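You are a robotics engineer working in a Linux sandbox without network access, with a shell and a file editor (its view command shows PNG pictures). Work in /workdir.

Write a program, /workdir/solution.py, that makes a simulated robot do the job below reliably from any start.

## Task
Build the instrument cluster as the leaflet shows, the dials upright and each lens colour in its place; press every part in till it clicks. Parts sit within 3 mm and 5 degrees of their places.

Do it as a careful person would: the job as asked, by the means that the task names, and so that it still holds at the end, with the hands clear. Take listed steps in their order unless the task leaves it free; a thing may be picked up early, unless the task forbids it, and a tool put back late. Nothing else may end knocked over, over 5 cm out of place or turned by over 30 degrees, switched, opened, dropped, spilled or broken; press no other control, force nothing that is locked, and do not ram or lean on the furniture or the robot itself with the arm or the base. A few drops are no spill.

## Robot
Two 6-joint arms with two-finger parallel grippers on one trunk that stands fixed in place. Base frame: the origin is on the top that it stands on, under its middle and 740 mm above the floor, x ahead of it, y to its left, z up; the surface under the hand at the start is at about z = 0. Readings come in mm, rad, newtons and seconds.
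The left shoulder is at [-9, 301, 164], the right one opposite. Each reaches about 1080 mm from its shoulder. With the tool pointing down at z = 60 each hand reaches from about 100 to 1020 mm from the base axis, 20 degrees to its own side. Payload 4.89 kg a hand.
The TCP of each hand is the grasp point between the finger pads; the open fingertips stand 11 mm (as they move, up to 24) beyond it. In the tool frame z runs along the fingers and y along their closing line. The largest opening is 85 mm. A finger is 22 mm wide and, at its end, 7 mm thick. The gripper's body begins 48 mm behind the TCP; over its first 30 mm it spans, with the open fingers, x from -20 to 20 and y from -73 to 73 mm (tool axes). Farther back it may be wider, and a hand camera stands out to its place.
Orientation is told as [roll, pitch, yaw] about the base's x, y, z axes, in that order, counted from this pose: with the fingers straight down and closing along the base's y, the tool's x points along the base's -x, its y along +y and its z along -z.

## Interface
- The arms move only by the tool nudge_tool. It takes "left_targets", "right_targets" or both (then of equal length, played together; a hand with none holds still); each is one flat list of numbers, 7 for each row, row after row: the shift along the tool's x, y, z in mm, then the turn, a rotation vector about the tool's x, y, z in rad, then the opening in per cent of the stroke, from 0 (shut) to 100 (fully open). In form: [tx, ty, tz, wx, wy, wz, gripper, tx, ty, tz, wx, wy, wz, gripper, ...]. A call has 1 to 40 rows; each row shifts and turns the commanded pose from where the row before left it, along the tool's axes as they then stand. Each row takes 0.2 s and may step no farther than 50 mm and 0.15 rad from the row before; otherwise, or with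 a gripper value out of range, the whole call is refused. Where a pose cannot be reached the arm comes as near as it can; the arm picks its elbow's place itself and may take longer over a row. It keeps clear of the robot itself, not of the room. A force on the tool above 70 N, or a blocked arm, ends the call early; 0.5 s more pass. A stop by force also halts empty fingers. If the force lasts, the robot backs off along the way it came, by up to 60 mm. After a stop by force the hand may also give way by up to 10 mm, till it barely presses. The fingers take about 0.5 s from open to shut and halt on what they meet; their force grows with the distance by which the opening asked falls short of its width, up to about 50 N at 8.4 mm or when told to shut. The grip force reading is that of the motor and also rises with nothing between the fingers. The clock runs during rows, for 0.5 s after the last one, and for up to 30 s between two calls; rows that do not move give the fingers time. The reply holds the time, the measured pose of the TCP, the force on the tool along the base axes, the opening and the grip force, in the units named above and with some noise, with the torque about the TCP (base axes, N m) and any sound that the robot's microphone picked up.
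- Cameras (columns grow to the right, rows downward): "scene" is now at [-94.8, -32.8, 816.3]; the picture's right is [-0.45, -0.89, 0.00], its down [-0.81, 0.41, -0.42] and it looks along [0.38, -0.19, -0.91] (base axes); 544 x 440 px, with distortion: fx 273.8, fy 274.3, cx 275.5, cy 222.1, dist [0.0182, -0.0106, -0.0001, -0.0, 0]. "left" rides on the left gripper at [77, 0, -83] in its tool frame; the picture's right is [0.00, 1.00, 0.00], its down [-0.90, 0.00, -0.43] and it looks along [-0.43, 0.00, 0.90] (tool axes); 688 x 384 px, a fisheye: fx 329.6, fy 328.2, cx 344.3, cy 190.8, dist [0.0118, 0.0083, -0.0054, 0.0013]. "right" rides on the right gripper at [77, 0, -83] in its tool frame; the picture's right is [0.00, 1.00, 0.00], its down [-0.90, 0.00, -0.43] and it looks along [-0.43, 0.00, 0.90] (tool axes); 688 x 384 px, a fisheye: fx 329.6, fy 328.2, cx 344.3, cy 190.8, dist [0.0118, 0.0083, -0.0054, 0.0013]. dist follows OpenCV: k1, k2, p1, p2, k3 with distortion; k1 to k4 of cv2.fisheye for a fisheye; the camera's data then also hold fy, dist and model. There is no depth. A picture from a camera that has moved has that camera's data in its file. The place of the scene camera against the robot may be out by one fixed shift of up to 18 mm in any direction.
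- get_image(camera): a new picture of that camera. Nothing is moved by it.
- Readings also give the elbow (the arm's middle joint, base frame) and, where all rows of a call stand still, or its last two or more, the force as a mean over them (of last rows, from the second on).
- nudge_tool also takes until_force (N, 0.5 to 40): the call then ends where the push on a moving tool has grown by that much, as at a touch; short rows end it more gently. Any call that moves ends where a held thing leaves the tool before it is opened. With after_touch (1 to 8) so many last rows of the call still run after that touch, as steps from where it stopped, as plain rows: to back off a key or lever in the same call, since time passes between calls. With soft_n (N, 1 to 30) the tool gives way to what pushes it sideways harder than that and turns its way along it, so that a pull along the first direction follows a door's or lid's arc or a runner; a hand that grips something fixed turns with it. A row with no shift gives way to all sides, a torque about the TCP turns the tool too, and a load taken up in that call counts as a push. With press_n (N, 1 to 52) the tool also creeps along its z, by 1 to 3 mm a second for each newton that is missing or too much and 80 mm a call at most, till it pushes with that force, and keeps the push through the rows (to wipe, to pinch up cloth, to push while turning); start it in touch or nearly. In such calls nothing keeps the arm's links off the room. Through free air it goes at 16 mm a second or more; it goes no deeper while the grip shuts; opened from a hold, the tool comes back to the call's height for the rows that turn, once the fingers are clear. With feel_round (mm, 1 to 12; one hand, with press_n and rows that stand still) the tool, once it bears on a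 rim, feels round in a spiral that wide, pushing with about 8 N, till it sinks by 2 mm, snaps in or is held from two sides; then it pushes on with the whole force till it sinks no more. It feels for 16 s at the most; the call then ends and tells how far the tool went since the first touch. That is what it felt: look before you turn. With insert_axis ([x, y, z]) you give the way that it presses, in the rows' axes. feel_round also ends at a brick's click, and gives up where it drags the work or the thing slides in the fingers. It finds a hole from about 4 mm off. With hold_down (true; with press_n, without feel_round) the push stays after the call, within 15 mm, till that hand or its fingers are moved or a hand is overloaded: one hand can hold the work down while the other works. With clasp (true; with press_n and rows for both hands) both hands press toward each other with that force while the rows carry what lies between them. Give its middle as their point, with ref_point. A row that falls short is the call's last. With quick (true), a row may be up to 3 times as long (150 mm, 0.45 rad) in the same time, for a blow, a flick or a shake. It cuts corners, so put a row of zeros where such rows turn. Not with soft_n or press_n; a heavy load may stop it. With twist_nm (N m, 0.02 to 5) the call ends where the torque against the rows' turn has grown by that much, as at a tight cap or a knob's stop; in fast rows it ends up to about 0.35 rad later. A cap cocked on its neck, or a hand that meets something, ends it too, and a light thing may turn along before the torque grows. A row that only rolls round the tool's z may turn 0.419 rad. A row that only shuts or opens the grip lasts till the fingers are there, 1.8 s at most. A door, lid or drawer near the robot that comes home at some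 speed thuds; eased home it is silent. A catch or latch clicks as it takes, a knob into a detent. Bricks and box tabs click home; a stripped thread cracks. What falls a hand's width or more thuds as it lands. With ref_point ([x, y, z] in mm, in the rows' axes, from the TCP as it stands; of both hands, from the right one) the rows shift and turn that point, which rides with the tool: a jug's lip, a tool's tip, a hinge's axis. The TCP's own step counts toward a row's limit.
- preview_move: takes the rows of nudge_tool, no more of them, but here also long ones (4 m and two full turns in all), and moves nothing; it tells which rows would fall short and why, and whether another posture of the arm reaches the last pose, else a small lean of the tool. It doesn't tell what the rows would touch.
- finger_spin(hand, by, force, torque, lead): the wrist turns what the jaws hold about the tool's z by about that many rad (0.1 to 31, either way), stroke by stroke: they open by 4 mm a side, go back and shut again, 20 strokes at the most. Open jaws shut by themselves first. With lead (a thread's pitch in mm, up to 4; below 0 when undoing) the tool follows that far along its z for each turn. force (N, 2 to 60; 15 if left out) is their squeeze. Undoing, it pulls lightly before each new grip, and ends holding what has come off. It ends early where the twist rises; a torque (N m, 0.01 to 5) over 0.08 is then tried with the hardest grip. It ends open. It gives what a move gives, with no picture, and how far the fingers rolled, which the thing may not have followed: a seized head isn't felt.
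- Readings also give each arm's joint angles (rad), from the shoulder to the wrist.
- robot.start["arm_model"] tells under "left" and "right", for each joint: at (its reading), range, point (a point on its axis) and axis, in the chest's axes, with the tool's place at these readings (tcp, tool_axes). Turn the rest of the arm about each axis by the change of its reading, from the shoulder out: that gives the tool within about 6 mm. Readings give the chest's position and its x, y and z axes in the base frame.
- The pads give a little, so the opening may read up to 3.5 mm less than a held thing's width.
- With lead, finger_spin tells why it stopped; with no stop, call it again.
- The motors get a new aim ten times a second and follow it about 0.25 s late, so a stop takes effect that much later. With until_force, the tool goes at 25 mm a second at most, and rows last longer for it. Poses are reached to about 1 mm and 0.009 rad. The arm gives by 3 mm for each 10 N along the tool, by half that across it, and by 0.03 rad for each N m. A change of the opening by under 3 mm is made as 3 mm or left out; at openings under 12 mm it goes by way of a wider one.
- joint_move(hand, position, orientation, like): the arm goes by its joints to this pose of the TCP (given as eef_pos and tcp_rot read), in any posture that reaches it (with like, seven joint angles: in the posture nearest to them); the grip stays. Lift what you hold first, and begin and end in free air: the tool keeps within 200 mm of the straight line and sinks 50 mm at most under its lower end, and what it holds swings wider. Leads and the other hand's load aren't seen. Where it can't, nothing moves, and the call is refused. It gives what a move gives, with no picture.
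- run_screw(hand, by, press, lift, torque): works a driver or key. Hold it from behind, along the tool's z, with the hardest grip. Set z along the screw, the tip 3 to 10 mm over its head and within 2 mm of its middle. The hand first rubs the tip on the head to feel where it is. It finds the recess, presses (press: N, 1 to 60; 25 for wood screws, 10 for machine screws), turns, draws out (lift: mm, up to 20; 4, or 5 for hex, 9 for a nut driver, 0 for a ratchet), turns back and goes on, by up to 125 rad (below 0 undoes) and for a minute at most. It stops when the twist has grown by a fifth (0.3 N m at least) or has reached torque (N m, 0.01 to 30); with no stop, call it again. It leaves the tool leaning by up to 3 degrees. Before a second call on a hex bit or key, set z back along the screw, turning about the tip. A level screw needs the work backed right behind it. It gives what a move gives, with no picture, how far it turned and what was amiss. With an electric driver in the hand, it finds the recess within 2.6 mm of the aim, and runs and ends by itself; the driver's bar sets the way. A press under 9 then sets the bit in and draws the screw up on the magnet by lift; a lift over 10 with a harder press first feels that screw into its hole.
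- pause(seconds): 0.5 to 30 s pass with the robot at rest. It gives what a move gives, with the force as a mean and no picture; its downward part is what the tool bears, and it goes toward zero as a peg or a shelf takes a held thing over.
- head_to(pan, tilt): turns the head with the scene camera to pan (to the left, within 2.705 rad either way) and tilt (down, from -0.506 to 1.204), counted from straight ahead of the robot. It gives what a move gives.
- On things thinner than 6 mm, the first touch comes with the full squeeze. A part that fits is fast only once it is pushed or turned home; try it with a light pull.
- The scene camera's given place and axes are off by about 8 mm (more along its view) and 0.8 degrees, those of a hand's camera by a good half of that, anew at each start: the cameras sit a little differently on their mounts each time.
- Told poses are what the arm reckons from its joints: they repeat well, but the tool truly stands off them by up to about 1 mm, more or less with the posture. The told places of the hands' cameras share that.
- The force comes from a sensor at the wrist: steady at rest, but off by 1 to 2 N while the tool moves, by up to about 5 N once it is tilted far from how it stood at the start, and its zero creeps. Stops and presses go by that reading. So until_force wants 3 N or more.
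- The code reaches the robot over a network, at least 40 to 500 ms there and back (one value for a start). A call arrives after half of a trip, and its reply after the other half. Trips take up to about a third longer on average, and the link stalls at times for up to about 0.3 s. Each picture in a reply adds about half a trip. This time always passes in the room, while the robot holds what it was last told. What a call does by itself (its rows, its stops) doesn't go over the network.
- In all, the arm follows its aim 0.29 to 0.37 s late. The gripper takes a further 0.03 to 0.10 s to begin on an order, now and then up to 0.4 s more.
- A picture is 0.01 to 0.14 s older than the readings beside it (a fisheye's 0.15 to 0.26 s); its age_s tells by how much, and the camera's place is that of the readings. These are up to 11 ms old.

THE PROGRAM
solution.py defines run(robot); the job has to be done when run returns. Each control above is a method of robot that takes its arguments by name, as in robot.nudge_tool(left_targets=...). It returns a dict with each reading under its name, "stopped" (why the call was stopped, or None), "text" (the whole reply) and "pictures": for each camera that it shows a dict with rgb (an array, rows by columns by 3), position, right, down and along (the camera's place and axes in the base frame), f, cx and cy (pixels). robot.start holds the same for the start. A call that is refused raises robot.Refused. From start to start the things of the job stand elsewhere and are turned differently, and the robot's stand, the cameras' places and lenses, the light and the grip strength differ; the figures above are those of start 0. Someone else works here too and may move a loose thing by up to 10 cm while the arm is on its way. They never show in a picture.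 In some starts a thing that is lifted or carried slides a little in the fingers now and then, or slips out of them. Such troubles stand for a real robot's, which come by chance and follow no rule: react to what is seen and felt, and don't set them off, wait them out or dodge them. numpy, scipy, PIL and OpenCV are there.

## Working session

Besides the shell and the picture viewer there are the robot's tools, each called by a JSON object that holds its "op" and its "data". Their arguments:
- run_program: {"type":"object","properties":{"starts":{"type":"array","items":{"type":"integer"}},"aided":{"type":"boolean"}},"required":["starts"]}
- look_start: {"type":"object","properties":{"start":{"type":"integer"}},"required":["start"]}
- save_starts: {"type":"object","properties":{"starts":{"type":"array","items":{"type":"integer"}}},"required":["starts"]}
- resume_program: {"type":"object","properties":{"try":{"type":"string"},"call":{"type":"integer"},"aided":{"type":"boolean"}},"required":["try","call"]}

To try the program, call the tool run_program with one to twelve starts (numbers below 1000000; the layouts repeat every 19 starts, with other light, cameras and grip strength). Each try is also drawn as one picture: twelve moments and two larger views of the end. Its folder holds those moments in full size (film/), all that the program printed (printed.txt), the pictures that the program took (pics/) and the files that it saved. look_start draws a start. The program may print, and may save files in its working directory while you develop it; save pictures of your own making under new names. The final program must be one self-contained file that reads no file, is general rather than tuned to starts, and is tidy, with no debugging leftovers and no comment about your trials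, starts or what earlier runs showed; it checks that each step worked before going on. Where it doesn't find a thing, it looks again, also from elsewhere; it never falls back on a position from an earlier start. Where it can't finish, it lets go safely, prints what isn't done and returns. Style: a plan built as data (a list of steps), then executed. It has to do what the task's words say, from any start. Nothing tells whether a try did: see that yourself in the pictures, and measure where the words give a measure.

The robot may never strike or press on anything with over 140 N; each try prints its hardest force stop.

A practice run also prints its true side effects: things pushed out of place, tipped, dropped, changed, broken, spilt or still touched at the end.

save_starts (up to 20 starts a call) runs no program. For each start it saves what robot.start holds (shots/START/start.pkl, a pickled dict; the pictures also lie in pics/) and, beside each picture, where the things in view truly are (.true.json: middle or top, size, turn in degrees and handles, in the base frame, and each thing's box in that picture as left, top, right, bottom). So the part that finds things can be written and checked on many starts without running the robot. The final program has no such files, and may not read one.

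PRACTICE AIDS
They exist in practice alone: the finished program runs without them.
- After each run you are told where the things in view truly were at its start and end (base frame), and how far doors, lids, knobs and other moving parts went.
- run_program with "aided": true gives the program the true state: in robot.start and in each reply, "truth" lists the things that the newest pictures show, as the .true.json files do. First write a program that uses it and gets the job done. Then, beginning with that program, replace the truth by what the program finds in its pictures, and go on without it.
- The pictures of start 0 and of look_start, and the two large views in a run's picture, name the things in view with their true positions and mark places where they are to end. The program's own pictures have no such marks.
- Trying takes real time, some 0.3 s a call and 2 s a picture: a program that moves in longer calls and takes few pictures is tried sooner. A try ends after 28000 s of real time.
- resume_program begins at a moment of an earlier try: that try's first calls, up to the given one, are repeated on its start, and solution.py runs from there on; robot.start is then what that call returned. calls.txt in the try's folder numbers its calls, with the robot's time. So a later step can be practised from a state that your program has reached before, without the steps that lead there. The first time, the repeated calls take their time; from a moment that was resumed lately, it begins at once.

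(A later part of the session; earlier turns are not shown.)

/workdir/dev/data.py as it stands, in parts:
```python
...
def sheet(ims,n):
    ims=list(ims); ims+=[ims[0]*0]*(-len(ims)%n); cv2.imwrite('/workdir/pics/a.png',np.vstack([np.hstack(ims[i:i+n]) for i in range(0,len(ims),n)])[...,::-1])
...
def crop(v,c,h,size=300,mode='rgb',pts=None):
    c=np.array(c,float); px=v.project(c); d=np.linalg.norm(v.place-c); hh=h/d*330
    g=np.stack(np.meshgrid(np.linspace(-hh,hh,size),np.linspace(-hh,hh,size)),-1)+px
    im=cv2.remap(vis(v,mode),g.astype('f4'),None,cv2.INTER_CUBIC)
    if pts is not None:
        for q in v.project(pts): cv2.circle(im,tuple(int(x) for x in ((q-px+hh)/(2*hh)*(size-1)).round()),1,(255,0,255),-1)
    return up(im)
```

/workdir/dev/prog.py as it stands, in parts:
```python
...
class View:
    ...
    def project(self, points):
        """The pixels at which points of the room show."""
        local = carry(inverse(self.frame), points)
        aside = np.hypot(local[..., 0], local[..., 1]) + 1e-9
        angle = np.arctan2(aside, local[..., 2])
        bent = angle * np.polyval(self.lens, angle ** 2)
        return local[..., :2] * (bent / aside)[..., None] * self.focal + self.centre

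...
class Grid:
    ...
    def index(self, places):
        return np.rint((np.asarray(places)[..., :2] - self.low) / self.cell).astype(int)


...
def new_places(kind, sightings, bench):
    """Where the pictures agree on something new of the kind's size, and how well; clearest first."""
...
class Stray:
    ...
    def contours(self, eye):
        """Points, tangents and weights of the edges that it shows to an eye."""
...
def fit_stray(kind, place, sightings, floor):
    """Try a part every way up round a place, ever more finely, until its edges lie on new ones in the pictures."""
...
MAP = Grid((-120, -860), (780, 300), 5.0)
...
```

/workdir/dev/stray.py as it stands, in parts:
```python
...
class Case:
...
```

```bash
cd /workdir && cat src/f_bench.py src/e_find.py src/c_view.py
```

```text
# ---------------------------------------------------------------------------------------------
# What is on the bench, and how much room it leaves
# ---------------------------------------------------------------------------------------------

MAP = Grid((-120, -860), (780, 300), 5.0)
LEAFLET_SLOPE = 1.6
AHEAD = np.array([40.0, 0.0, 0.0])
SURE = 0.6


def margined(radii):
    """Radii of balls, the larger ones with a margin."""
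    return radii + 0.6 * np.clip(radii - 5, 0, 12)


class Bench:
    """Fixed things (housing, rack, parts put in), loose parts, and the rest as nameless clutter.

    Hints are doubtful sightings: worth a closer look if no sure one is left, but no obstacles."""

    def __init__(self):
        self.floor, self.fixed, self.loose, self.hints = 0.0, [], [], []
        self.heights = self.clutter = None

    def notice(self, views, middle=None, half=300.0, kinds=LOOSE_KINDS):
        """Bring the loose parts up to date round a place, or else under each picture's camera; give those seen."""
        views = [view.without(self.fixed[:1]) for view in views]
        middles = [view.place + AHEAD if middle is None else middle for view in views]
        seen = [(part.score - apart(part.place, view.place) / 1500, part) for view, place in zip(views, middles)
                for kind in kinds for part in recognise(view, kind, place, half, self.floor)]
        fresh = [part for _, part in seen if part.score > SURE]
        old = [(part.score - 0.1, part) for part in self.loose + self.hints
               if not any(new.kind is part.kind and new.overlaps(part) for new in fresh)]
        kept = []
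        for _, part in sorted(seen + old, key=lambda pair: -pair[0] - (pair[1].score > SURE)):
            taken = any(part.overlaps(other) for other in self.fixed + kept)
            if not taken and not any(is_gone(view, part) for view in views):
                kept.append(part)
        self.loose = [part for part in kept if part.score > SURE]
        self.hints = [part for part in kept if part.score <= SURE]
        if self.clutter is not None:
            self.heap_up(self.heights * ~self.shadow([0, 0, 1e6]))
        return [part for _, part in seen if part in self.loose]

    def best(self, kind):
        """The most surely seen part of a kind, if there is any."""
        parts = [part for part in self.loose + self.hints if part.kind is kind]
        return max(parts, key=lambda part: part.score, default=None)

    def forget(self, part):
        self.loose = [other for other in self.loose if other is not part]
        self.hints = [other for other in self.hints if other is not part]

    def shadow(self, eye):
        """Mask of the map's cells that known things hide from an eye."""
        mask = np.zeros(MAP.points().shape[:2], np.uint8)
        for part in self.fixed + self.loose:
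            rays = carry(part.frame, part.kind.shape[:, :3]) - eye
            cells = MAP.index(eye + rays * (self.floor - eye[2]) / rays[:, 2:])
            cv2.fillConvexPoly(mask, cv2.convexHull(np.int32(cells[:, ::-1])), 1)
        return ndimage.binary_dilation(mask, iterations=2)

    def map_clutter(self, views):
        """Whatever is neither bench nor known is taken for a heap; wide paper at the back for a leaflet."""
        bare = strange = paper = np.zeros(MAP.points().shape[:2], bool)
        for view in views:
            channels, clear = view.flatten(MAP, self.floor)
            unknown = clear & ~self.shadow(view.place)
            bare = bare | clear & (shade("bench", channels) > 0.5)
            strange, paper = strange | unknown, paper | unknown & (shade("grey", channels) > 0.5)
        strange = ndimage.binary_opening(strange & ~bare, np.ones((2, 2)))
        heaps = np.minimum(strange * 10 + 1.6 * ndimage.distance_transform_edt(strange, MAP.cell), 60)
        behind = MAP.points()[..., 0] > self.fixed[0].place[0] + 100
        leaflets = np.maximum.accumulate(ndimage.binary_opening(paper & strange & behind, np.ones((2, 12))), 0)
        self.heap_up(np.clip(LEAFLET_SLOPE * MAP.cell * np.cumsum(leaflets, 0), heaps, 290))

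    def heap_up(self, heights):
        """Take these as the clutter's heights, and map the distance from it."""
        if not np.array_equal(heights, self.heights):
            solid = heights[..., None] > np.arange(0, 400, MAP.cell)
            self.heights, self.clutter = heights, ndimage.distance_transform_edt(~solid, MAP.cell) - MAP.cell / 2

    def distance(self, points, but=None):
        """How far each point is from the nearest thing but one, exact up to some 60 mm."""
        cells = (points - [*MAP.low, self.floor]) / MAP.cell
        result = ndimage.map_coordinates(self.clutter, cells.T, order=1, mode="nearest")
        for part in self.fixed + self.loose:
            near = np.linalg.norm(points - part.place, axis=1) < part.kind.radius + 70
            if near.any() and part is not but:
                result[near] = np.minimum(result[near], part.distance(points[near]))
        return result

    def room(self, shape, but=None):
        """The least room round a set of balls. Fingertips may come near the bench."""
        distances = np.minimum(self.distance(shape[:, :3], but), shape[:, 2] - self.floor + 4.5)
        return (distances - margined(shape[:, 3])).min()


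# ---------------------------------------------------------------------------------------------
# Finding parts in pictures
# ---------------------------------------------------------------------------------------------

@dataclass(eq=False)
class Part:
    """A thing of some kind, where it is, and how surely it was recognised."""
    kind: Kind
    frame: np.ndarray
    score: float = 0.0

    @property
    def place(self):
        return self.frame[:3, 3]

    @property
    def yaw(self):
        return np.arctan2(self.frame[1, 0], self.frame[0, 0])

    def distance(self, points):
        return self.kind.solid(*carry(inverse(self.frame), points).T)

    def overlaps(self, other):
        small, large = sorted((self, other), key=lambda part: part.kind.radius)
        middle = carry(inverse(large.frame), small.place)[:2]
        return cv2.pointPolygonTest(np.float32(large.kind.outline), tuple(middle), True) > -0.4 * small.kind.radius


def apart(first, second):
    """Distance between two places, seen from above."""
    return np.hypot(first[0] - second[0], first[1] - second[1])


def candidates(view, kind, middle, half, floor=0.0, least=0.3):
    """Where the picture looks like this kind of part, within a square on the bench; best first."""
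    margin = kind.radius + 12
    grid = Grid.around(middle, half + margin, kind.cell)
    channels, clear = view.flatten(grid, floor + kind.level)
    maps = [np.where(clear, shade(name, channels), 0.5).astype(np.float32) for name, _ in kind.patches]
    steps = np.arange(-int(margin / kind.cell), int(margin / kind.cell) + 1) * kind.cell
    x, y = np.meshgrid(steps, steps, indexing="ij")
    best, best_yaw = np.zeros(clear.shape), np.zeros(clear.shape)
    for yaw in np.arange(kind.turns) * 2 * np.pi / kind.turns:
        u, v = x * np.cos(yaw) + y * np.sin(yaw), y * np.cos(yaw) - x * np.sin(yaw)
        score = np.ones(clear.shape)
        for fits, (_, region) in zip(maps, kind.patches):
            kernel = region(u, v).astype(np.float32)
            score *= cv2.filter2D(fits, -1, kernel / kernel.sum())
        best_yaw[score > best] = yaw
        best = np.maximum(best, score)
    found = []
    peaks = np.argwhere((best > least) & (best == ndimage.maximum_filter(best, 5)))
    for peak in sorted(map(tuple, peaks), key=lambda index: -best[index]):
        place = np.r_[grid.place(peak), floor]
        alone = all(apart(place, other.place) > 1.2 * kind.radius for other in found)
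        if alone and np.abs(place[:2] - middle[:2]).max() <= half:
            found.append(Part(kind, pose(place, about_z(best_yaw[peak])), best[peak]))
    return found


def find_fixture(kind, views, middle, half, floor):
    """The likeliest place, within a square, of a thing that is there once; steep views count the most."""
    found = [(part.score - apart(part.place, view.place) / 700, part)
             for view in views for part in candidates(view, kind, middle, half, floor, 0.2)]
    if not found:
        raise Trouble(f"the {kind.name} is not to be seen")
    return max(found, key=lambda pair: pair[0])[1]


def trace(view, part, span):
    """Seek the part's rims within span pixels of where they should show.

    Gives the rim points in the part's frame, the pixels found, the normals in the picture, and
    the number of points that were in view."""
    eye = carry(inverse(part.frame), view.place)
    rims = part.kind.rims
    points = np.vstack([rim.outline(eye) for rim in rims])
    tangents = np.vstack([rim.tangents for rim in rims])
    contrasts = np.concatenate([[rim.contrast] * len(rim.places) for rim in rims])
    pixels = view.project(carry(part.frame, points))
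    along = view.project(carry(part.frame, points + 0.1 * tangents)) - pixels
    along /= np.linalg.norm(along, axis=1, keepdims=True)
    normals = along @ [[0, 1], [-1, 0]]
    offsets = np.arange(-span - 2, span + 2.01, 0.25)
    lines = pixels[:, None] + offsets[:, None] * normals[:, None]
    samples = [view.sample(lines + k * along[:, None]) for k in (-1, 0, 1)]
    channels, profiles = np.mean([sample[0] for sample in samples], 0), np.zeros(lines.shape[:2])
    for name in set(contrasts):
        profiles[contrasts == name] = shade(name, channels[contrasts == name])
    fall = -4 * ndimage.gaussian_filter1d(profiles, 2.5, axis=1, order=1)[:, 8:-8]
    peak = fall.argmax(1)
    in_view = samples[1][1].all(1)
    good = in_view & (peak > 0) & (peak < fall.shape[1] - 1) & (fall.max(1) > 0.025)
    before, top, after = (fall[good, peak[good] + k] for k in (-1, 0, 1))
    offset = offsets[8 + peak[good]] + 0.125 * (before - after) / np.minimum(before - 2 * top + after, -1e-9)
    return points[good], pixels[good] + offset[:, None] * normals[good], normals[good], in_view.sum()


def refine(part, views, spans=(5, 3, 2), calibrate=False):
    """Fit the part's place and turn to its rims; with calibrate also its height and the camera's mount.

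    Gives the share of the rim in view that lies where it should."""
    camera, share = views[0].camera, 0.0
    for span in spans:
        traces = [trace(view, part, span) for view in views]
        if sum(len(points) for points, *_ in traces) < 10:
            return 0.0
        frame, mount = part.frame, camera.mount

        def misses(x):
            """The unknowns: blur's swelling of the outline, x, y and turn; then height and mount."""
            part.frame = pose(frame[:3, 3] + [x[1], x[2], x[4] if calibrate else 0.0],
                              frame[:3, :3] @ about_z(x[3] / 50 if part.kind.turns > 1 else 0.0))
            if calibrate:
                camera.mount = mount + x[5:] * [1, 1, 1, 0.005, 0.005, 0.005]
            offsets = [((view.project(carry(part.frame, points)) - pixels) * normals).sum(1) + 0.3 * x[0]
                       for view, (points, pixels, normals, _) in zip(views, traces)]
            return np.concatenate([*offsets, 0.3 * x[:1], 0.03 * x[1:]])

        solved = least_squares(misses, np.zeros(11 if calibrate else 4), loss="soft_l1" if span > 3 else "cauchy",
                               f_scale=0.6, max_nfev=15)
        share = (np.abs(misses(solved.x)[:-len(solved.x)]) < 1.2).sum() / sum(found[3] for found in traces)
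    return share


def needle(view, dial):
    """The heading of the red needle in a dial's frame, and how clearly it stands out."""
    rays = circle(360)[:, None] * np.linspace(0.2, 0.7, 14)[:, None] * dial.kind.radius
    channels, clear = view.sample(view.project(carry(dial.frame, np.insert(rays, 2, 26.0, 2))))
    redness = channels @ [0, -0.5, -1]
    redness = ndimage.gaussian_filter1d(((redness - np.median(redness)) * clear).mean(1), 1.5, mode="wrap")
    near = redness.argmax() + np.arange(-12, 13)
    weights = np.maximum(redness[near % 360] - 0.4 * redness.max(), 1e-9)
    return np.radians(near @ weights / weights.sum()), redness.max()


def recognise(view, kind, middle, half, floor):
    """The parts of a kind that lie on the bench within a square, exactly placed; best first."""
    parts = []
    steeply_seen = [part for part in candidates(view, kind, middle, half, floor)
                    if apart(part.place, view.place) < 1.25 * (view.place[2] - floor)]
    for part in steeply_seen[:8]:
        first_span = max(5, round(1700 / np.linalg.norm(part.place - view.place)))
        part.score = (part.score * refine(part, [view], (first_span, 4, 3, 2))) ** kind.strictness
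        around, clear = view.sample(view.project(part.place + (circle(48) * (kind.radius + 10)) @ np.eye(2, 3))[None])
        on_bench = shade("bench", around[clear]).sum() > 0.3 * clear.sum()
        if kind.needle:
            angle, redness = needle(view, part)
            part.frame = pose(part.place, about_z(angle - kind.needle))
            part.score *= ramp(redness, 0.02, 0.05)
        if on_bench and part.score > 0.4:
            parts.append(part)
    return sorted(parts, key=lambda part: -part.score)


def is_gone(view, part):
    """Whether the picture shows bare bench where the part was."""
    u, v = np.mgrid[-1:1:21j, -1:1:21j] * part.kind.radius
    inside = part.kind.patches[0][1](u, v)
    points = np.column_stack([u[inside], v[inside], np.full(inside.sum(), part.kind.level)])
    channels, clear = view.sample(view.project(carry(part.frame, points))[None])
    return clear.mean() > 0.5 and shade("bench", channels[clear]).mean() > 0.85


# ---------------------------------------------------------------------------------------------
# Pictures of the hand camera
# ---------------------------------------------------------------------------------------------

@dataclass
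class Camera:
    """What all pictures share: the mount (a shift and a turn in the camera's axes) and the bench's tint."""
    mount: np.ndarray = None
    tints: list = field(default_factory=list)


class View:
    """A fisheye picture as three channels, all zero on the bench: lighter, cooler and greener."""

    def __init__(self, picture, tool, camera, robot_shape):
        self.focal = np.array([picture["f"], picture["fy"]])
        self.centre = np.array([picture["cx"], picture["cy"]])
        self.lens = np.r_[np.asarray(picture["dist"])[::-1], 1.0]
        axes = np.column_stack([picture["right"], picture["down"], picture["along"]])
        self.told = pose(tool[:3, 3], Rotation.from_matrix(axes).as_matrix())
        self.tool, self.camera = tool, camera
        if camera.mount is None:
            camera.mount = np.r_[carry(inverse(self.told), picture["position"]), 0, 0, 0]
        rgb = cv2.GaussianBlur(np.asarray(picture["rgb"], np.float32), (0, 0), 0.6) + 6
        red, green, blue = np.moveaxis(np.log(rgb), -1, 0)
        self.channels = np.dstack([np.log(rgb.mean(-1)), blue - red, green - (red + blue) / 2])
        self.clear = self.unhidden(robot_shape)
        self.channels -= self.bench_colour().astype(np.float32)

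    def bench_colour(self):
        """The bench is the commonest colour round the parts; its tint is pooled over the first pictures."""
        colours, clear = self.flatten(Grid((0, -550), (480, 100), 5.0), 0.0)
        colours = colours[clear]
        if len(self.camera.tints) < 7:
            self.camera.tints.append(np.median(colours[:, 1:], 0))
        tint = np.median(self.camera.tints, 0)
        alike = np.linalg.norm(colours[:, 1:] - tint, axis=1) < 0.12
        return np.r_[np.median(colours[alike, 0] if alike.sum() > 50 else self.channels[..., 0]), tint]

    @property
    def frame(self):
        return self.told @ turned(pose(self.camera.mount[:3]), self.camera.mount[3:])

    @property
    def place(self):
        return carry(self.told, self.camera.mount[:3])

    def project(self, points):
        """The pixels at which points of the room show."""
        local = carry(inverse(self.frame), points)
        aside = np.hypot(local[..., 0], local[..., 1]) + 1e-9
        angle = np.arctan2(aside, local[..., 2])
        bent = angle * np.polyval(self.lens, angle ** 2)
        return local[..., :2] * (bent / aside)[..., None] * self.focal + self.centre

    def unhidden(self, robot_shape):
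        """Mask of the pixels that show neither the robot nor the lens's black corners."""
        rows, columns = self.channels.shape[:2]
        pixels = np.stack(np.meshgrid(np.arange(1.5, columns, 4), np.arange(1.5, rows, 4)), -1)
        plane = (pixels - self.centre) / self.focal
        bent = np.linalg.norm(plane, axis=-1, keepdims=True)
        angle = bent / np.polyval(self.lens, bent ** 2)
        rays = np.concatenate([plane * np.sin(angle) / bent, np.cos(angle)], -1)
        centres = carry(inverse(self.frame), robot_shape[:, :3])
        distance = np.linalg.norm(centres, axis=1)
        seen = distance > robot_shape[:, 3] + 25
        limit = np.sqrt(distance[seen] ** 2 - (robot_shape[seen, 3] + 2.5) ** 2)
        clear = (rays @ centres[seen].T < limit).all(-1) & (angle[..., 0] < 1.0)
        return cv2.resize(clear.astype(np.uint8), (columns, rows), interpolation=cv2.INTER_NEAREST)

    def covered(self, parts):
        """Mask of the pixels that show known parts."""
        mask = np.zeros_like(self.clear)
        for part in parts:
            for outline, top in part.kind.blocks or [(part.kind.outline, part.kind.height)]:
                corners = np.vstack([np.insert(outline, 2, height, 1) for height in (0, top)])
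                edges = carry(part.frame, np.linspace(corners, np.roll(corners, -1, 0), 8).reshape(-1, 3))
                cv2.fillConvexPoly(mask, cv2.convexHull(np.int32(self.project(edges).round())), 1)
        return cv2.dilate(mask, None)

    def altered(self, **changes):
        view = copy.copy(self)
        vars(view).update(changes)
        return view

    def without(self, parts):
        """The same picture with known parts masked out."""
        return self.altered(clear=self.clear & ~self.covered(parts))

    def bared(self, parts):
        """The same picture with bare bench in the place of known parts."""
        return self.altered(channels=self.channels * (1 - cv2.dilate(self.covered(parts), None))[..., None])

    def sample(self, pixels):
        """Colours at the pixels, and whether each shows the room."""
        pixels = pixels.astype(np.float32)
        return (cv2.remap(self.channels, pixels, None, cv2.INTER_LINEAR, borderMode=cv2.BORDER_REPLICATE),
                cv2.remap(self.clear, pixels, None, cv2.INTER_NEAREST) > 0)

    def flatten(self, grid, height):
        """The picture as seen from straight above, true for what lies at this height."""
        return self.sample(self.project(grid.points(height)))


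@dataclass
class Grid:
    """A raster on the bench: rows run along x, columns along y."""
    low: tuple
    high: tuple
    cell: float

    @classmethod
    def around(cls, place, half, cell):
        return cls((place[0] - half, place[1] - half), (place[0] + half, place[1] + half), cell)

    def points(self, height=0.0):
        x, y = np.meshgrid(*(np.arange(a, b + 1e-6, self.cell) for a, b in zip(self.low, self.high)), indexing="ij")
        return np.stack([x, y, np.full_like(x, height, float)], -1)

    def place(self, index):
        return np.array(self.low) + np.asarray(index) * self.cell

    def index(self, places):
        return np.rint((np.asarray(places)[..., :2] - self.low) / self.cell).astype(int)
```

```bash
cd /workdir && cat dev/s1.py dev/mkcases.py dev/stray.py; cat dev/build.sh; cat dev/t_log.py; ls tries | tail -20
```

```text
from stray import *
names=[n for p in (sys.argv[1:] or ['']) for n in cases(p)]; ims=[]
for n in names:
    c=Case(n); pl=[np.r_[a,b] for a,b in new_places(c.kind,c.sightings,c.bench)]; t1=time.time()
    k=min(range(len(pl)),key=lambda i:apart(pl[i],c.at)) if pl else None
    s=pl and fit_stray(c.kind,pl[k][:3],c.sightings+c.near,c.bench.floor); t2=time.time()
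    o=[fit_stray(c.kind,p[:3],c.sightings,c.bench.floor) for i,p in enumerate(pl[:2])] if 'FALSE' in os.environ else []
    print(n[2:],c.kind.name[:8],'r%s'%k,' '.join('%.2f'%p[3] for p in pl[:3]),s and '%s t%d/%d sc%.1f tell%.1f'%((s.middle-c.at).round().astype(int),np.degrees(np.arccos(s.axis[2])) if c.kind.profile else np.degrees(np.arctan2(*s.axis[1::-1])),c.truth.get('tilt'),s.score,s.telltale(c.close)),['%.1f'%x.score for x in o if x],'%.0fs'%(t2-t1),flush=True)
    if s:
        for v in (c.close+[x.view for x in c.sightings])[:2]: ims.append(crop(v,c.at,c.kind.radius*1.7,160,pts=s.contours(v.place)[0]))
sheet(ims,8)
"""cut single search situations out of runs: python3 mkcases.py RUN"""
from data import *
os.makedirs('/workdir/cases',exist_ok=True)
for d in sorted(glob.glob('/workdir/runs/'+sys.argv[1]+'*')):
    if not os.path.exists(d+'/loc.pkl') or not os.path.exists(d+'/rec.pkl'): continue
    Ls,R=pickle.load(open(d+'/loc.pkl','rb')),pickle.load(open(d+'/rec.pkl','rb')); ST=pickle.load(open(d+'/states.pkl','rb')); seen=[]
    if len(sys.argv)>2: R0=rec(sys.argv[2]); ST={**ST,**pickle.load(open(glob.glob('/workdir/runs/'+sys.argv[2]+'*')[0]+'/states.pkl','rb'))}
    else: R0=[]
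    same=lambda a,b: np.linalg.norm(a[:3,3]-b[:3,3])<5 and np.linalg.norm(turn_between(a,b))<.05
    for i,S in enumerate(Ls):
        end=S.get('end',min([x['n'] for x in Ls[i+1:i+2]]+[S['n']+105])); now=[r for r in R if S['n']<r['n']<=end]; t={}
        for r in now:
            for x in things(r):
                if S['kind'] in x['name']: t[tuple(np.round(np.array(x['centre'])/6))]=x
        old=[f[:3,3] for n,f,_ in S['fixed']+S['loose'] if n==S['kind']]
        truth=max(t.values(),key=lambda x:min([apart(x['centre'],p) for p in old]+[999]),default=None)
        if truth is None or any(k==S['kind'] and np.linalg.norm(np.subtract(c,truth['centre']))<6 for k,c in seen): continue
        seen.append((S['kind'],truth['centre'])); pairs=[]; k=0
        for tool,names,frames in S['memories']:
            o=[r for r in R0+R if np.allclose(r['tool'],tool)]
            if o and k<len(now) and same(now[k]['tool'],tool):
                n0=min(n for n in ST if n>=o[0]['n']); pairs.append(dict(now=now[k],before=o[0],fixed=frames,loose=ST[n0]['loose'])); k+=1
        S.update(pairs=pairs,close=[r for r in now[k:] if r['width']>80],truth=truth); name='%s_%s_%02d'%(d.split('/')[-1][:3],d.split('start')[1],i)
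        pickle.dump(S,open('/workdir/cases/'+name+'.pkl','wb')); print(name,S['kind'],len(pairs),len(S['close']),truth['centre'],truth['yaw'],truth.get('tilt'),truth['foot_top_z'],'housing',S['fixed'][0][1][:2,3].round())
"""offline replay of search situations"""
from data import *
import time
K={k.name:k for k in LOOSE_KINDS+[HOUSING,RACK]}
def cases(pat=''): return [f.split('/')[-1][:-4] for f in sorted(glob.glob('/workdir/cases/*'+pat+'*.pkl'))]
class Case:
    def __init__(s,name):
        S=pickle.load(open('/workdir/cases/'+name+'.pkl','rb')); s.name=name; s.kind=K[S['kind']]; cam=Camera(); cam.mount,cam.tints=S['cam']
        b=s.bench=Bench(); de=lambda ps:[Part(K[n],f,sc) for n,f,sc in ps]; b.floor=S['floor']; b.fixed,b.loose=de(S['fixed']),de(S['loose']); b.heap_up(S['heights'].astype(float))
        mk=lambda r: mkview(r['tool'],r['pic'],cam,85)
        s.again=[(mk(p['now']),mk(p['before']).bared(de(p['loose'])),[q for q in b.fixed if any(np.allclose(q.frame,f) for f in p['fixed'])]) for p in S['pairs']]
        s.truth=S['truth']; s.at=np.array(s.truth['centre'],float); s.known=b.fixed+b.loose
        s.close=[v for v in map(mk,S['close']) if np.linalg.norm(v.project(s.at)-[344,191])<90]
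        s.sightings=[Sighting(v,[p for p in s.known if p not in f],o) for v,o,f in s.again]; s.near=[Sighting(v,b.loose) for v in s.close]
def brief(t): return t and '%s yaw %d tilt %s'%(np.int32(t['centre']),t['yaw'],t.get('tilt',0))
#!/bin/bash
cd /workdir
cat src/*.py > dev/prog.py
if [ -n "$1" ]; then cat dev/prog.py "$@" > solution.py; else cp dev/prog.py solution.py; fi
python3 -m py_compile solution.py && wc -l solution.py


import pickle, time, re
DEV = dict(pics=True); RESUME = None
plain_run = run
def run(robot):
    log = open('log.txt', 'w'); rec = []; states = {}; state = dict(n=0, clock=0, truth=None)
    def L(*a): print('%4d %5.0f' % (state['n'], state['clock']), *a, file=log, flush=True)
    class R:
        start = robot.start; Refused = robot.Refused
        def __getattr__(s, name):
            def f(**k):
                r = getattr(robot, name)(**k); state['n'] += 1; state['clock'] = r.get('clock', state['clock'])
                if name == 'get_image':
                    state['truth'] = r.get('truth'); h = A.hand
                    rec.append(dict(n=state['n'], tool=h.pose, pic=r['pictures'][k['camera']], truth=r.get('truth'), width=h.width, tag=state.pop('tag', 'look'),
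                                    kind=A.kind and A.kind.name, hold=A.grip and A.grip.hold, mount=A.camera.mount))
                elif name == 'nudge_tool':
                    snd = re.findall(r'heard[^\n]*', r['text']); opt = {x: y for x, y in k.items() if 'targets' not in x and x != 'insert_axis'}
                    if 'short' in r['text']: L('    SHORT', np.round(r['right_eef_pos'], 1), re.findall(r'[^\n]*short[^\n]*', r['text'])[0][:150])
                    if r['stopped'] or snd or 'press_n' in opt:
                        L('   ', opt, np.round(r['right_eef_pos'], 1), 'F', np.round(r['right_wrist_force']), 'w', r['right_grip_width'], snd, (r['stopped'] or '')[:150])
                elif name == 'preview_move' and 'every row is in reach' not in r['text']:
                    L('    preview:', r['text'][:130].replace('\n', ' '))
                return r
            return f
    if RESUME:
        R.start = dict(RESUME['start'], **robot.start); state['n'] = RESUME['n']
    A = Assembler(R())
    import builtins; globals()['print'] = lambda *a, file=None, flush=True: (None if DEV.get('quiet') and not file else builtins.print(*a, file=file, flush=True)) or file or L('  SAY', *a)
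    def peek(tag, kind, frame):
        if not state['truth'] or not DEV['pics']: return
        state['tag'] = tag; A.robot.get_image(camera='right'); t = state['truth']; t = t['things'] if isinstance(t, dict) else t
        h = 6 if kind is BULB else kind.height / 2; c = carry(frame, [0, 0, h]); t = [x for x in t or [] if kind.name in x['name']]
        if t:
            x = min(t, key=lambda x: np.linalg.norm(np.array(x['centre']) - c))
            L('   ', tag, 'truth-belief', np.round(np.array(x['centre']) - c, 1), 'z', x['foot_top_z'], 'yaw', x['yaw'], 'bel', round(np.degrees(np.arctan2(frame[1, 0], frame[0, 0]))), 'w', A.hand.width)
    def wrap_(name, after=None, before=None):
        f = getattr(A, name)
        def g(*a, **k):
            if before: before(*a)
            r = f(*a, **k)
            if after: after(r, *a)
            return r
        setattr(A, name, g)
    D = lambda u: 'at %s az%d lean%.2f w%d fit%d edge%d room%.1f free%d' % (str(u.part.place.round().astype(int)) + ('' if u.grip.drag is None else ' DRAG%s' % u.grip.drag.round()), np.degrees(np.arctan2(u.tool[1, 1], u.tool[0, 1])) - 90, u.grip.lean, u.grip.width, u.grip.fits, u.grip.edge, u.room, u.freedom)
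    held = lambda: A.hand.pose @ inverse(A.grip.hold)
    def save(st):
        L('STEP', st.kind.name, st.where); b = A.bench; ser = lambda ps: [(p.kind.name, p.frame, p.score) for p in ps]
        states[state['n']] = dict(step=PLAN.index(st), cam=(A.camera.mount, A.camera.tints), floor=b.floor, fixed=ser(b.fixed), loose=ser(b.loose), hints=ser(b.hints), done=[(PLAN.index(k), b.fixed.index(p)) for k, p in A.done.items()], heights=b.heights.astype('f2'), aim=A.hand.aim, opening=A.hand.opening, shoulder=A.linkage.shoulder, others=A.linkage.others)
    wrap_('carry_out', before=save)
    wrap_('approach', lambda r, *a: L('  take', D(r), 'score %.2f' % r.part.score))
    wrap_('take', lambda r, *a: (L('  gripped', A.hand.width), DEV.get('all') and peek('gripped', A.kind, held())))
    wrap_('lower', lambda r, *a: L('  lowered', D(r), 'miss', (A.hand.pose[:3, 3] - r.tool[:3, 3]).round(1)))
    wrap_('press_home', lambda r, p: L('  PRESS_HOME', p.kind.name, r))
    wrap_('release', lambda r, u: DEV.get('all') and peek('released', u.part.kind, u.part.frame), lambda u: L('  release miss', (held()[:3, 3] - u.part.place).round(1), 'F', A.hand.force.round()))
    st0 = A.hand.settle
    def settle(goal, point, *a):
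        m = []; mv = A.hand.move
        def rec_(*x, **k):
            m.append((*(carry(goal, point) - carry(A.hand.pose, point))[:2].round(1), *(turn_between(A.hand.pose, goal) * 1000).round())); return mv(*x, **k)
        A.hand.move = rec_
        try: st0(goal, point, *a)
        finally: del A.hand.move
        DEV.setdefault('settle', []).append(m); pickle.dump(DEV['settle'], open('settle.pkl', 'wb'))
    A.hand.settle = settle
    def truth_of(kind):
        t = {}
        for r in rec[-25:]:
            for x in (r['truth']['things'] if isinstance(r['truth'], dict) else r['truth']) or []:
                if kind.name in x['name']: t[x['name'], tuple(np.round(np.array(x['centre']) / 6))] = x
        return list(t.values())
    def located(r, kind):
        DEV['locates'][-1]['end'] = state['n']; pickle.dump(DEV['locates'], open('loc.pkl', 'wb'))
        s = r; t = min(truth_of(kind) or [None], key=lambda x: x and np.linalg.norm(np.array(x['centre']) - s.middle))
        L('  LOCATED', kind.name, s.middle.round(1), 'axis', s.axis.round(2), 'tilt', round(np.degrees(s.tilt)), 'score %.1f' % s.score, 'TRUE', t and {k: v for k, v in t.items() if k in ('centre', 'yaw', 'tilt', 'foot_top_z')}, 'cpu', round(time.process_time()))
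    def locating(kind):
        L('  LOCATE', kind.name, 'cpu', round(time.process_time())); b = A.bench; ser = lambda ps: [(p.kind.name, p.frame, p.score) for p in ps]
        DEV.setdefault('locates', []).append(dict(n=state['n'], kind=kind.name, fixed=ser(b.fixed), loose=ser(b.loose), floor=b.floor, heights=b.heights.astype('f2'), cam=(A.camera.mount, A.camera.tints),
            memories=[(v.tool, [p.kind.name for p in f], [p.frame for p in f]) for v, f in A.memories]))
        pickle.dump(DEV['locates'], open('loc.pkl', 'wb'))
    wrap_('locate', located, locating)
    wrap_('search', before=lambda k: L('  SEARCH', k.name)); wrap_('retrieve', lambda r, k: L('  RETRIEVED', k.kind.name, k.kind in A.astray)); wrap_('come_down', lambda r, u: L('  down miss', (carry(A.hand.pose, inverse(u.grip.hold)[:3, 3]) - u.part.place).round(1), u.part.kind.name, 'free%d' % u.freedom), before=lambda u: A.astray and L('  rescue', D(u)))
    DEV['L'], DEV['state'] = L, state
    wrap_('survey', before=lambda *a: L('  SURVEY'))
    try: main(A)
    finally:
        pickle.dump(rec, open('rec.pkl', 'wb')); pickle.dump(states, open('states.pkl', 'wb')); print('calls', state['n'], 'clock', state['clock'], 'cpu', round(time.process_time()))
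def restore(A):
    S = RESUME; K = {k.name: k for k in LOOSE_KINDS + [HOUSING, RACK]}; b = A.bench; de = lambda ps: [Part(K[n], f, s) for n, f, s in ps]
    A.camera.mount, A.camera.tints = S['cam']; b.floor = S['floor']; b.fixed, b.loose, b.hints = de(S['fixed']), de(S['loose']), de(S['hints'])
    b.heap_up(S['heights'].astype(float)); A.hand.aim, A.hand.opening, A.linkage.shoulder = S['aim'], S['opening'], S['shoulder']
    A.linkage.others = np.vstack([HEAD_POST, S['others'][S['others'][:, 1] > 150]])
    A.done = {PLAN[k]: b.fixed[i] for k, i in S.get('done', [])}
    A.hand.catches = len(A.done)
    R = pickle.load(open(S['dir'] + '/rec.pkl', 'rb')); states = pickle.load(open(S['dir'] + '/states.pkl', 'rb')); first = states[min(states)]
    def view(r): return View(r['pic'], r['tool'], A.camera, np.vstack([*A.linkage.links(r['tool']), A.linkage.others, placed(r['tool'], gripper_shape(round(r['width'])))]))
    A.memories = [(view(r).bared(de(first['loose'])), b.fixed[:2]) for r in R if r['n'] <= min(states)]
    if any(p.kind is COVER for p in b.fixed):
        del A.memories[len(SURVEY):]
        n, at = min((n, s) for n, s in states.items() if s['step'] == 8)
        if S.get('retaken'): A.memories += [(view(r).bared(de(at['loose'])), b.fixed[:10]) for r in [r for r in R if r['n'] <= n][-4:]]
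def main(A):
    global Assembler
    if RESUME: restore(A); A.prepare = lambda: None
    del PLAN[DEV.get('last', 99):]
    if 'setup' in DEV: DEV['setup'](A)
    Assembler = lambda robot: A
    plain_run(A.robot)ls: cannot access 'tries': No such file or directory
```

```bash
cd /workdir && dev/build.sh && ls runs | tail -12 && python3 dev/mkcases.py 069_start166; python3 dev/mkcases.py 069_start172; cd dev; FALSE=1 python3 s1.py 069_166 069_172; tail -60 ../runs/069_start166*/log.txt | cut -c1-220
```

```text
2035 solution.py
068_start161
068_start162
068_start163
068_start164
069_start165
069_start166
069_start167
069_start168
069_start169
069_start170
069_start171
069_start172
069_166_00 bulb 18 6 [298.0, 62.0, 6.0] -21.0 90 [-2.0, 15.0] housing [ 288. -205.]
069_166_01 cover 18 5 [299.0, -84.0, 40.0] -23.0 24 [0.0, 80.0] housing [ 288. -205.]
069_166_02 cover 0 5 [362.0, -20.0, 20.0] -60.0 0 [0.0, 40.0] housing [ 288. -205.]
069_166_03 small bezel 13 6 [294.0, -194.0, 62.0] -20.0 24 [45.0, 79.0] housing [ 288. -205.]
069_172_00 bulb 17 8 [267.0, -358.0, 23.0] -165.0 98 [13.0, 33.0] housing [ 288. -405.]
9_166_00 bulb r0 0.28 0.04 0.03 [-1  0  1] t85/90 sc3.2 tell0.0 ['2.4', '-inf'] 2s
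 986  1660   LOCATE small bezel cpu 217
 990  1663   SEARCH small bezel
1071  1797   LOCATED small bezel [ 499.8 -382.3   59.3] axis [0.96 0.   0.27] tilt 75 score -0.7 TRUE {'centre': [294.0, -194.0, 62.0], 'yaw': -20.0, 'tilt': 24, 'foot_top_z': [45.0, 79.0]} cpu 246
1073  1801   rescue at [ 500 -382   36] az0 lean0.00 w48 fit0 edge1 room2.7 free40
1078  1811   down miss [-0.3  0.2  1.5] small bezel free40
1081  1815   SAY The small bezel for the right window: the fingers closed to 0 mm instead of 48.
1083  1817   LOCATE small bezel cpu 246
1087  1820   SEARCH small bezel
1168  1955   LOCATED small bezel [ 500.6 -382.6   58. ] axis [0.96 0.   0.27] tilt 75 score -0.6 TRUE {'centre': [294.0, -195.0, 62.0], 'yaw': -20.0, 'tilt': 22, 'foot_top_z': [46.0, 78.0]} cpu 276
1170  1959   rescue at [ 501 -383   34] az0 lean0.00 w48 fit0 edge1 room1.7 free40
1179  1974   down miss [ 0.5 -0.1  1.1] small bezel free40
1182  1978   SAY The small bezel for the right window: the fingers closed to 0 mm instead of 48.
1184  1980   LOCATE small bezel cpu 277
1188  1984   SEARCH small bezel
1261  2106   LOCATED small bezel [ 509.6 -272.9   58.2] axis [ 0.97 -0.11  0.23] tilt 77 score -0.5 TRUE {'centre': [294.0, -195.0, 62.0], 'yaw': -20.0, 'tilt': 22, 'foot_top_z': [46.0, 78.0]} cpu 306
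1261  2106   SAY The small bezel for the right window: the hand cannot get at it.
1263  2109   LOCATE small bezel cpu 306
1267  2117   SEARCH small bezel
1340  2244   LOCATED small bezel [ 494.3 -357.3   56.5] axis [0.76 0.   0.65] tilt 49 score -1.2 TRUE {'centre': [294.0, -196.0, 62.0], 'yaw': -21.0, 'tilt': 22, 'foot_top_z': [46.0, 77.0]} cpu 336
1342  2248   rescue at [ 494 -357   37] az0 lean0.00 w48 fit0 edge0 room1.5 free40
1348  2258   down miss [0.1 0.  0. ] small bezel free40
1351  2263   SAY The small bezel for the right window: the fingers closed to 0 mm instead of 48.
1353  2265   LOCATE small bezel cpu 336
1357  2268   SEARCH small bezel
1430  2395   LOCATED small bezel [ 506.6 -151.8   53.2] axis [ 0.98 -0.08  0.2 ] tilt 78 score -1.2 TRUE {'centre': [294.0, -195.0, 62.0], 'yaw': -20.0, 'tilt': 22, 'foot_top_z': [46.0, 78.0]} cpu 367
1430  2395   SAY The small bezel for the right window: the hand cannot get at it.
1432  2398   LOCATE small bezel cpu 367
1436  2402   SEARCH small bezel
1509  2528   LOCATED small bezel [ 510.8 -264.7   58.5] axis [ 0.96 -0.07  0.27] tilt 74 score -0.6 TRUE {'centre': [294.0, -196.0, 62.0], 'yaw': -21.0, 'tilt': 22, 'foot_top_z': [46.0, 77.0]} cpu 395
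1509  2528   SAY The small bezel for the right window: the hand cannot get at it.
1511  2531   LOCATE small bezel cpu 396
1515  2534   SEARCH small bezel
1588  2658   LOCATED small bezel [ 309.7 -192.7   28. ] axis [-0.81  0.    0.59] tilt 54 score -1.4 TRUE {'centre': [294.0, -196.0, 62.0], 'yaw': -21.0, 'tilt': 22, 'foot_top_z': [46.0, 77.0]} cpu 423
1588  2658   SAY The small bezel for the right window: the hand cannot get at it.
1590  2661   LOCATE small bezel cpu 424
1615  2697   SEARCH small bezel
1679  2801   LOCATED small bezel [ 500.6 -382.1   58. ] axis [ 0.96 -0.04  0.27] tilt 75 score -0.6 TRUE {'centre': [294.0, -196.0, 62.0], 'yaw': -21.0, 'tilt': 22, 'foot_top_z': [46.0, 77.0]} cpu 452
1681  2805   rescue at [ 501 -382   34] az-2 lean-0.30 w48 fit0 edge1 room1.4 free40
1685  2813   down miss [-0.6  0.3 -0. ] small bezel free40
1688  2818   SAY The small bezel for the right window: the fingers closed to 0 mm instead of 48.
1690  2820   LOCATE small bezel cpu 452
1694  2823   SEARCH small bezel
1758  2922   LOCATED small bezel [ 493.6 -357.8   57.2] axis [0.76 0.   0.65] tilt 49 score -1.1 TRUE {'centre': [294.0, -196.0, 62.0], 'yaw': -21.0, 'tilt': 22, 'foot_top_z': [46.0, 77.0]} cpu 479
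1760  2926   rescue at [ 494 -358   37] az0 lean0.00 w48 fit0 edge0 room2.5 free40
1764  2934   down miss [ 0.2 -0.4  0.4] small bezel free40
1767  2939   SAY The small bezel for the right window: the fingers closed to 0 mm instead of 48.
1769  2941   LOCATE small bezel cpu 480
1777  2950   SEARCH small bezel
1850  3072   SAY The small bezel for the right window: it is not to be found.
1852  3075   SURVEY
1889  3112   SAY The small bezel for the right window: it is not to be seen.
1891  3131 GAVE UP the small bezel would not go into the right window
1891  3131   SAY Stopped: the small bezel would not go into the right window.
1893  3132   SAY Not done: the small bezel is not in the right window.
1893  3132   SAY Not done: the green lens is not in hole 2.
1893  3132   SAY Not done: the red lens is not in hole 4.
1893  3132   SAY Not done: the orange lens is not in hole 1.
1893  3132   SAY Not done: the blue lens is not in hole 3.
1893  3132   SAY Not done: the orange lens is not in hole 5.
1893  3132   SAY calls 1893 clock 3132.5 cpu 525Traceback (most recent call last):
  File "/workdir/dev/s1.py", line 8, in <module>
    print(n[2:],c.kind.name[:8],'r%s'%k,' '.join('%.2f'%p[3] for p in pl[:3]),s and '%s t%d/%d sc%.1f tell%.1f'%((s.middle-c.at).round().astype(int),np.degrees(np.arccos(s.axis[2])) if c.kind.profile else np.degrees(np.arctan2(*s.axis[1::-1])),c.truth.get('tilt'),s.score,s.telltale(c.close)),['%.1f'%x.score for x in o if x],'%.0fs'%(t2-t1),flush=True)
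                                                                                                                                                                                                                                                                                ~~~~~~~~~~^^^^^^^^^
  File "/workdir/dev/prog.py", line 1110, in telltale
    [mouth(view) / 0.08 for view, cosine in facing if cosine < -0.5])
     ~~~~~^^^^^^
  File "/workdir/dev/prog.py", line 1106, in mouth
    return np.median(lightness(view, self.kind.mouth + 0.8) - lightness(view, self.kind.mouth - 1.6))
                                     ~~~~~~~~~~~~~~~~^~~~~
TypeError: unsupported operand type(s) for +: 'NoneType' and 'float'
```

```bash
cd /workdir/dev && sed -i 's/s.telltale(c.close))/s.telltale(c.close) if c.kind.needle or c.kind.mouth else 0)/' s1.py && cat > s5.py <<'E'
from stray import *
c=Case(sys.argv[1])
L=new_places(c.kind,c.sightings,c.bench)
print('truth',c.at, 'heights there', c.bench.heights[tuple(MAP.index(c.at))])
for p,s in L[:12]:
    f=fit_stray(c.kind,p,c.sightings,c.bench.floor)
    print(p.round(), '%.2f'%s, 'heap',c.bench.heights[tuple(MAP.index(p))].round(), 'fit',f.middle.round(),'%.1f'%f.score,'low %.0f'%f.lowest, 'tilt %d'%np.degrees(f.tilt))
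f=fit_stray(c.kind,c.at,c.sightings,c.bench.floor); print('at truth',f.middle.round(),f.score,np.degrees(f.tilt))
f=fit_stray(c.kind,c.at,c.sightings+c.near,c.bench.floor); print('at truth+near',f.middle.round(),f.score,np.degrees(f.tilt))
ims=[]
for s in c.sightings:
    v=s.view
    if np.linalg.norm(v.project(c.at)-[344,191])<300:
        a=crop(v,c.at,c.kind.radius*2.2,200,pts=f.contours(v.place)[0]); b=crop(s.before,c.at,c.kind.radius*2.2,200); ims+= [a,b]
sheet(ims[:24],6)
E
python3 s5.py 069_166_03; cat data.py | head -60
```

```text
truth [ 294. -194.   62.] heights there 0.0
[ 312. -199.    8.] 0.30 heap 0.0 fit [ 304. -196.   31.] -0.7 low 17 tilt 24
[ 510. -163.   56.] 0.15 heap 48.0 fit [ 514. -172.   67.] -0.8 low 42 tilt 108
[ 510. -259.   56.] 0.15 heap 56.0 fit [ 503. -271.   63.] 0.4 low 39 tilt 76
[513. -52.  56.] 0.12 heap 64.0 fit [498. -75.  55.] -0.5 low 31 tilt 80
[ 315. -292.    8.] 0.05 heap 0.0 fit [ 313. -275.   30.] -1.9 low 5 tilt 110
at truth [ 293. -194.   64.] 1.674522339521773 25.212566271991204
at truth+near [ 293. -194.   64.] 1.674522339521773 25.212566271991204
import glob,pickle,json,os,sys
from prog import *
from tools import save,grid as tile
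START=pickle.load(open('/workdir/shots/0/start.pkl','rb')); LK=Linkage(START,"right")
def survey_runs(): return {int(f.split('start')[1].split('/')[0]):f for f in sorted(glob.glob('/workdir/runs/01[345]_*/survey.pkl'))}
def mkview(T,p,mount,w=85):
    return View(p,T,mount,np.vstack([*LK.links(T),HEAD_POST,placed(T,gripper_shape(w))]))
def survey(s):
    o=pickle.load(open(survey_runs()[s],'rb')); m=Camera(); V=[mkview(T,p,m) for T,p,_ in o]; tr={}
    for _,_,t in o:
        t=t['things'] if isinstance(t,dict) else t
        for x in t: tr[(x['name'],tuple(x['centre']))]=x
    return V,list(tr.values())
def u8(a): return np.clip(a,0,255).astype(np.uint8)
def up(a): return np.ascontiguousarray(a[::-1,::-1])
def close(s,run='016'):
    o=pickle.load(open(f'/workdir/runs/{run}_start{s}/close.pkl','rb')); m=Camera(); tr={}
    for _,_,t,_ in o:
        t=t['things'] if isinstance(t,dict) else t
        for x in t: tr[(x['name'],tuple(x['centre']))]=x
    return [(mkview(T,p,m),tag,T) for T,p,_,tag in o],list(tr.values())
KINDS={k.name:k for k in (BULB,SPEEDOMETER,FUEL_GAUGE,LARGE_BEZEL,SMALL_BEZEL,ORANGE_LENS,GREEN_LENS,BLUE_LENS,RED_LENS,COVER)}
def kind_of(n): return KINDS.get(n.replace('warning ','').replace('cluster ',''))
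def true_part(t):
    k=kind_of(t['name']); cen=np.array(t['centre'],float); a=np.radians(t['yaw']+90)
    if k.needle: cen-=2*heading(a)
    if k is COVER: cen-=heading(a)
    if k is BULB: a-=np.pi/2
    return Part(k,pose([cen[0],cen[1],t['foot_top_z'][0]],about_z(a)))
def vis(v,mode='cool'):
    c=v.channels
    if mode=='cool': return u8(np.dstack([128+c[...,1]*200]*3))
    l=c[...,0]+4.75; d=c[...,1]-0.42; g=c[...,2]+0.05; r=np.stack([-d/2-g/3,2*g/3,d/2-g/3],-1); e=np.exp(r); return u8(e/e.mean(-1,keepdims=True)*np.exp(l)[...,None]-6)
def overlay(v,p,size=300,span=4,mode='cool',mag=1.25):
    pts=np.vstack([r.outline(carry(inverse(p.frame),v.place)) for r in p.kind.rims]); px=v.project(carry(p.frame,pts))
    c=(px.max(0)+px.min(0))/2; h=(px.max(0)-px.min(0)).max()/2*mag
    g=np.stack(np.meshgrid(np.linspace(-h,h,size),np.linspace(-h,h,size)),-1)+c
    im=cv2.remap(vis(v,mode),g.astype('f4'),None,cv2.INTER_CUBIC); f=lambda q:tuple(int(x) for x in ((q-c+h)/(2*h)*(size-1)).round())
    for q in px: cv2.circle(im,f(q),1,(255,0,0),-1)
    for q in trace(v,p,span)[1]: cv2.circle(im,f(q),1,(0,255,0),-1)
    return up(im)
def calibrated(s):
    V,tr=close(s); H=candidates(V[3][0],HOUSING,np.array([330,-250.]),60)[0]
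    refine(H,[v for v,tag,_ in V if tag=='survey'],(6,4)); sh=refine(H,[v for v,tag,_ in V if tag in('survey','housing')],(14,9,5,3,2,2),True)
    return V,tr,H,sh
def prep_file(s):
    return sorted(glob.glob(f'/workdir/runs/*_start{s}/prep.pkl'))[-1]
def prep(s):
    """views (calibrated), truth, housing"""
    o=pickle.load(open(prep_file(s),'rb')); m=Camera(); V=[mkview(x[0],x[1],m,round(x[3])) for x in o]; tr={}
    for x in o:
        t=x[2]; t=t['things'] if isinstance(t,dict) else t
        for y in t or []: tr[(y['name'],tuple(y['centre']))]=y
    a=Assembler.__new__(Assembler); a.bench=Bench(); f=f'/tmp/cal{s}.pkl'
    if os.path.exists(f): m.mount,F,RF=pickle.load(open(f,'rb'))
    else:
        H=find_fixture(HOUSING,V[:9],np.mean(SURVEY,0),240,0); refine(H,V[:9],(8,5)); refine(H,V,(14,9,5,3,2,2),True); F=H.frame; a.bench.floor=F[2,3]
        R=find_fixture(RACK,V[:9],H.place-[110,0,0],80,F[2,3]); refine(R,V[:9]); RF=R.frame; pickle.dump((m.mount,F,RF),open(f,'wb'))
    a.bench.floor=F[2,3]; a.bench.fixed=[Part(HOUSING,F),Part(RACK,RF)]
    return V,list(tr.values()),a.bench
```

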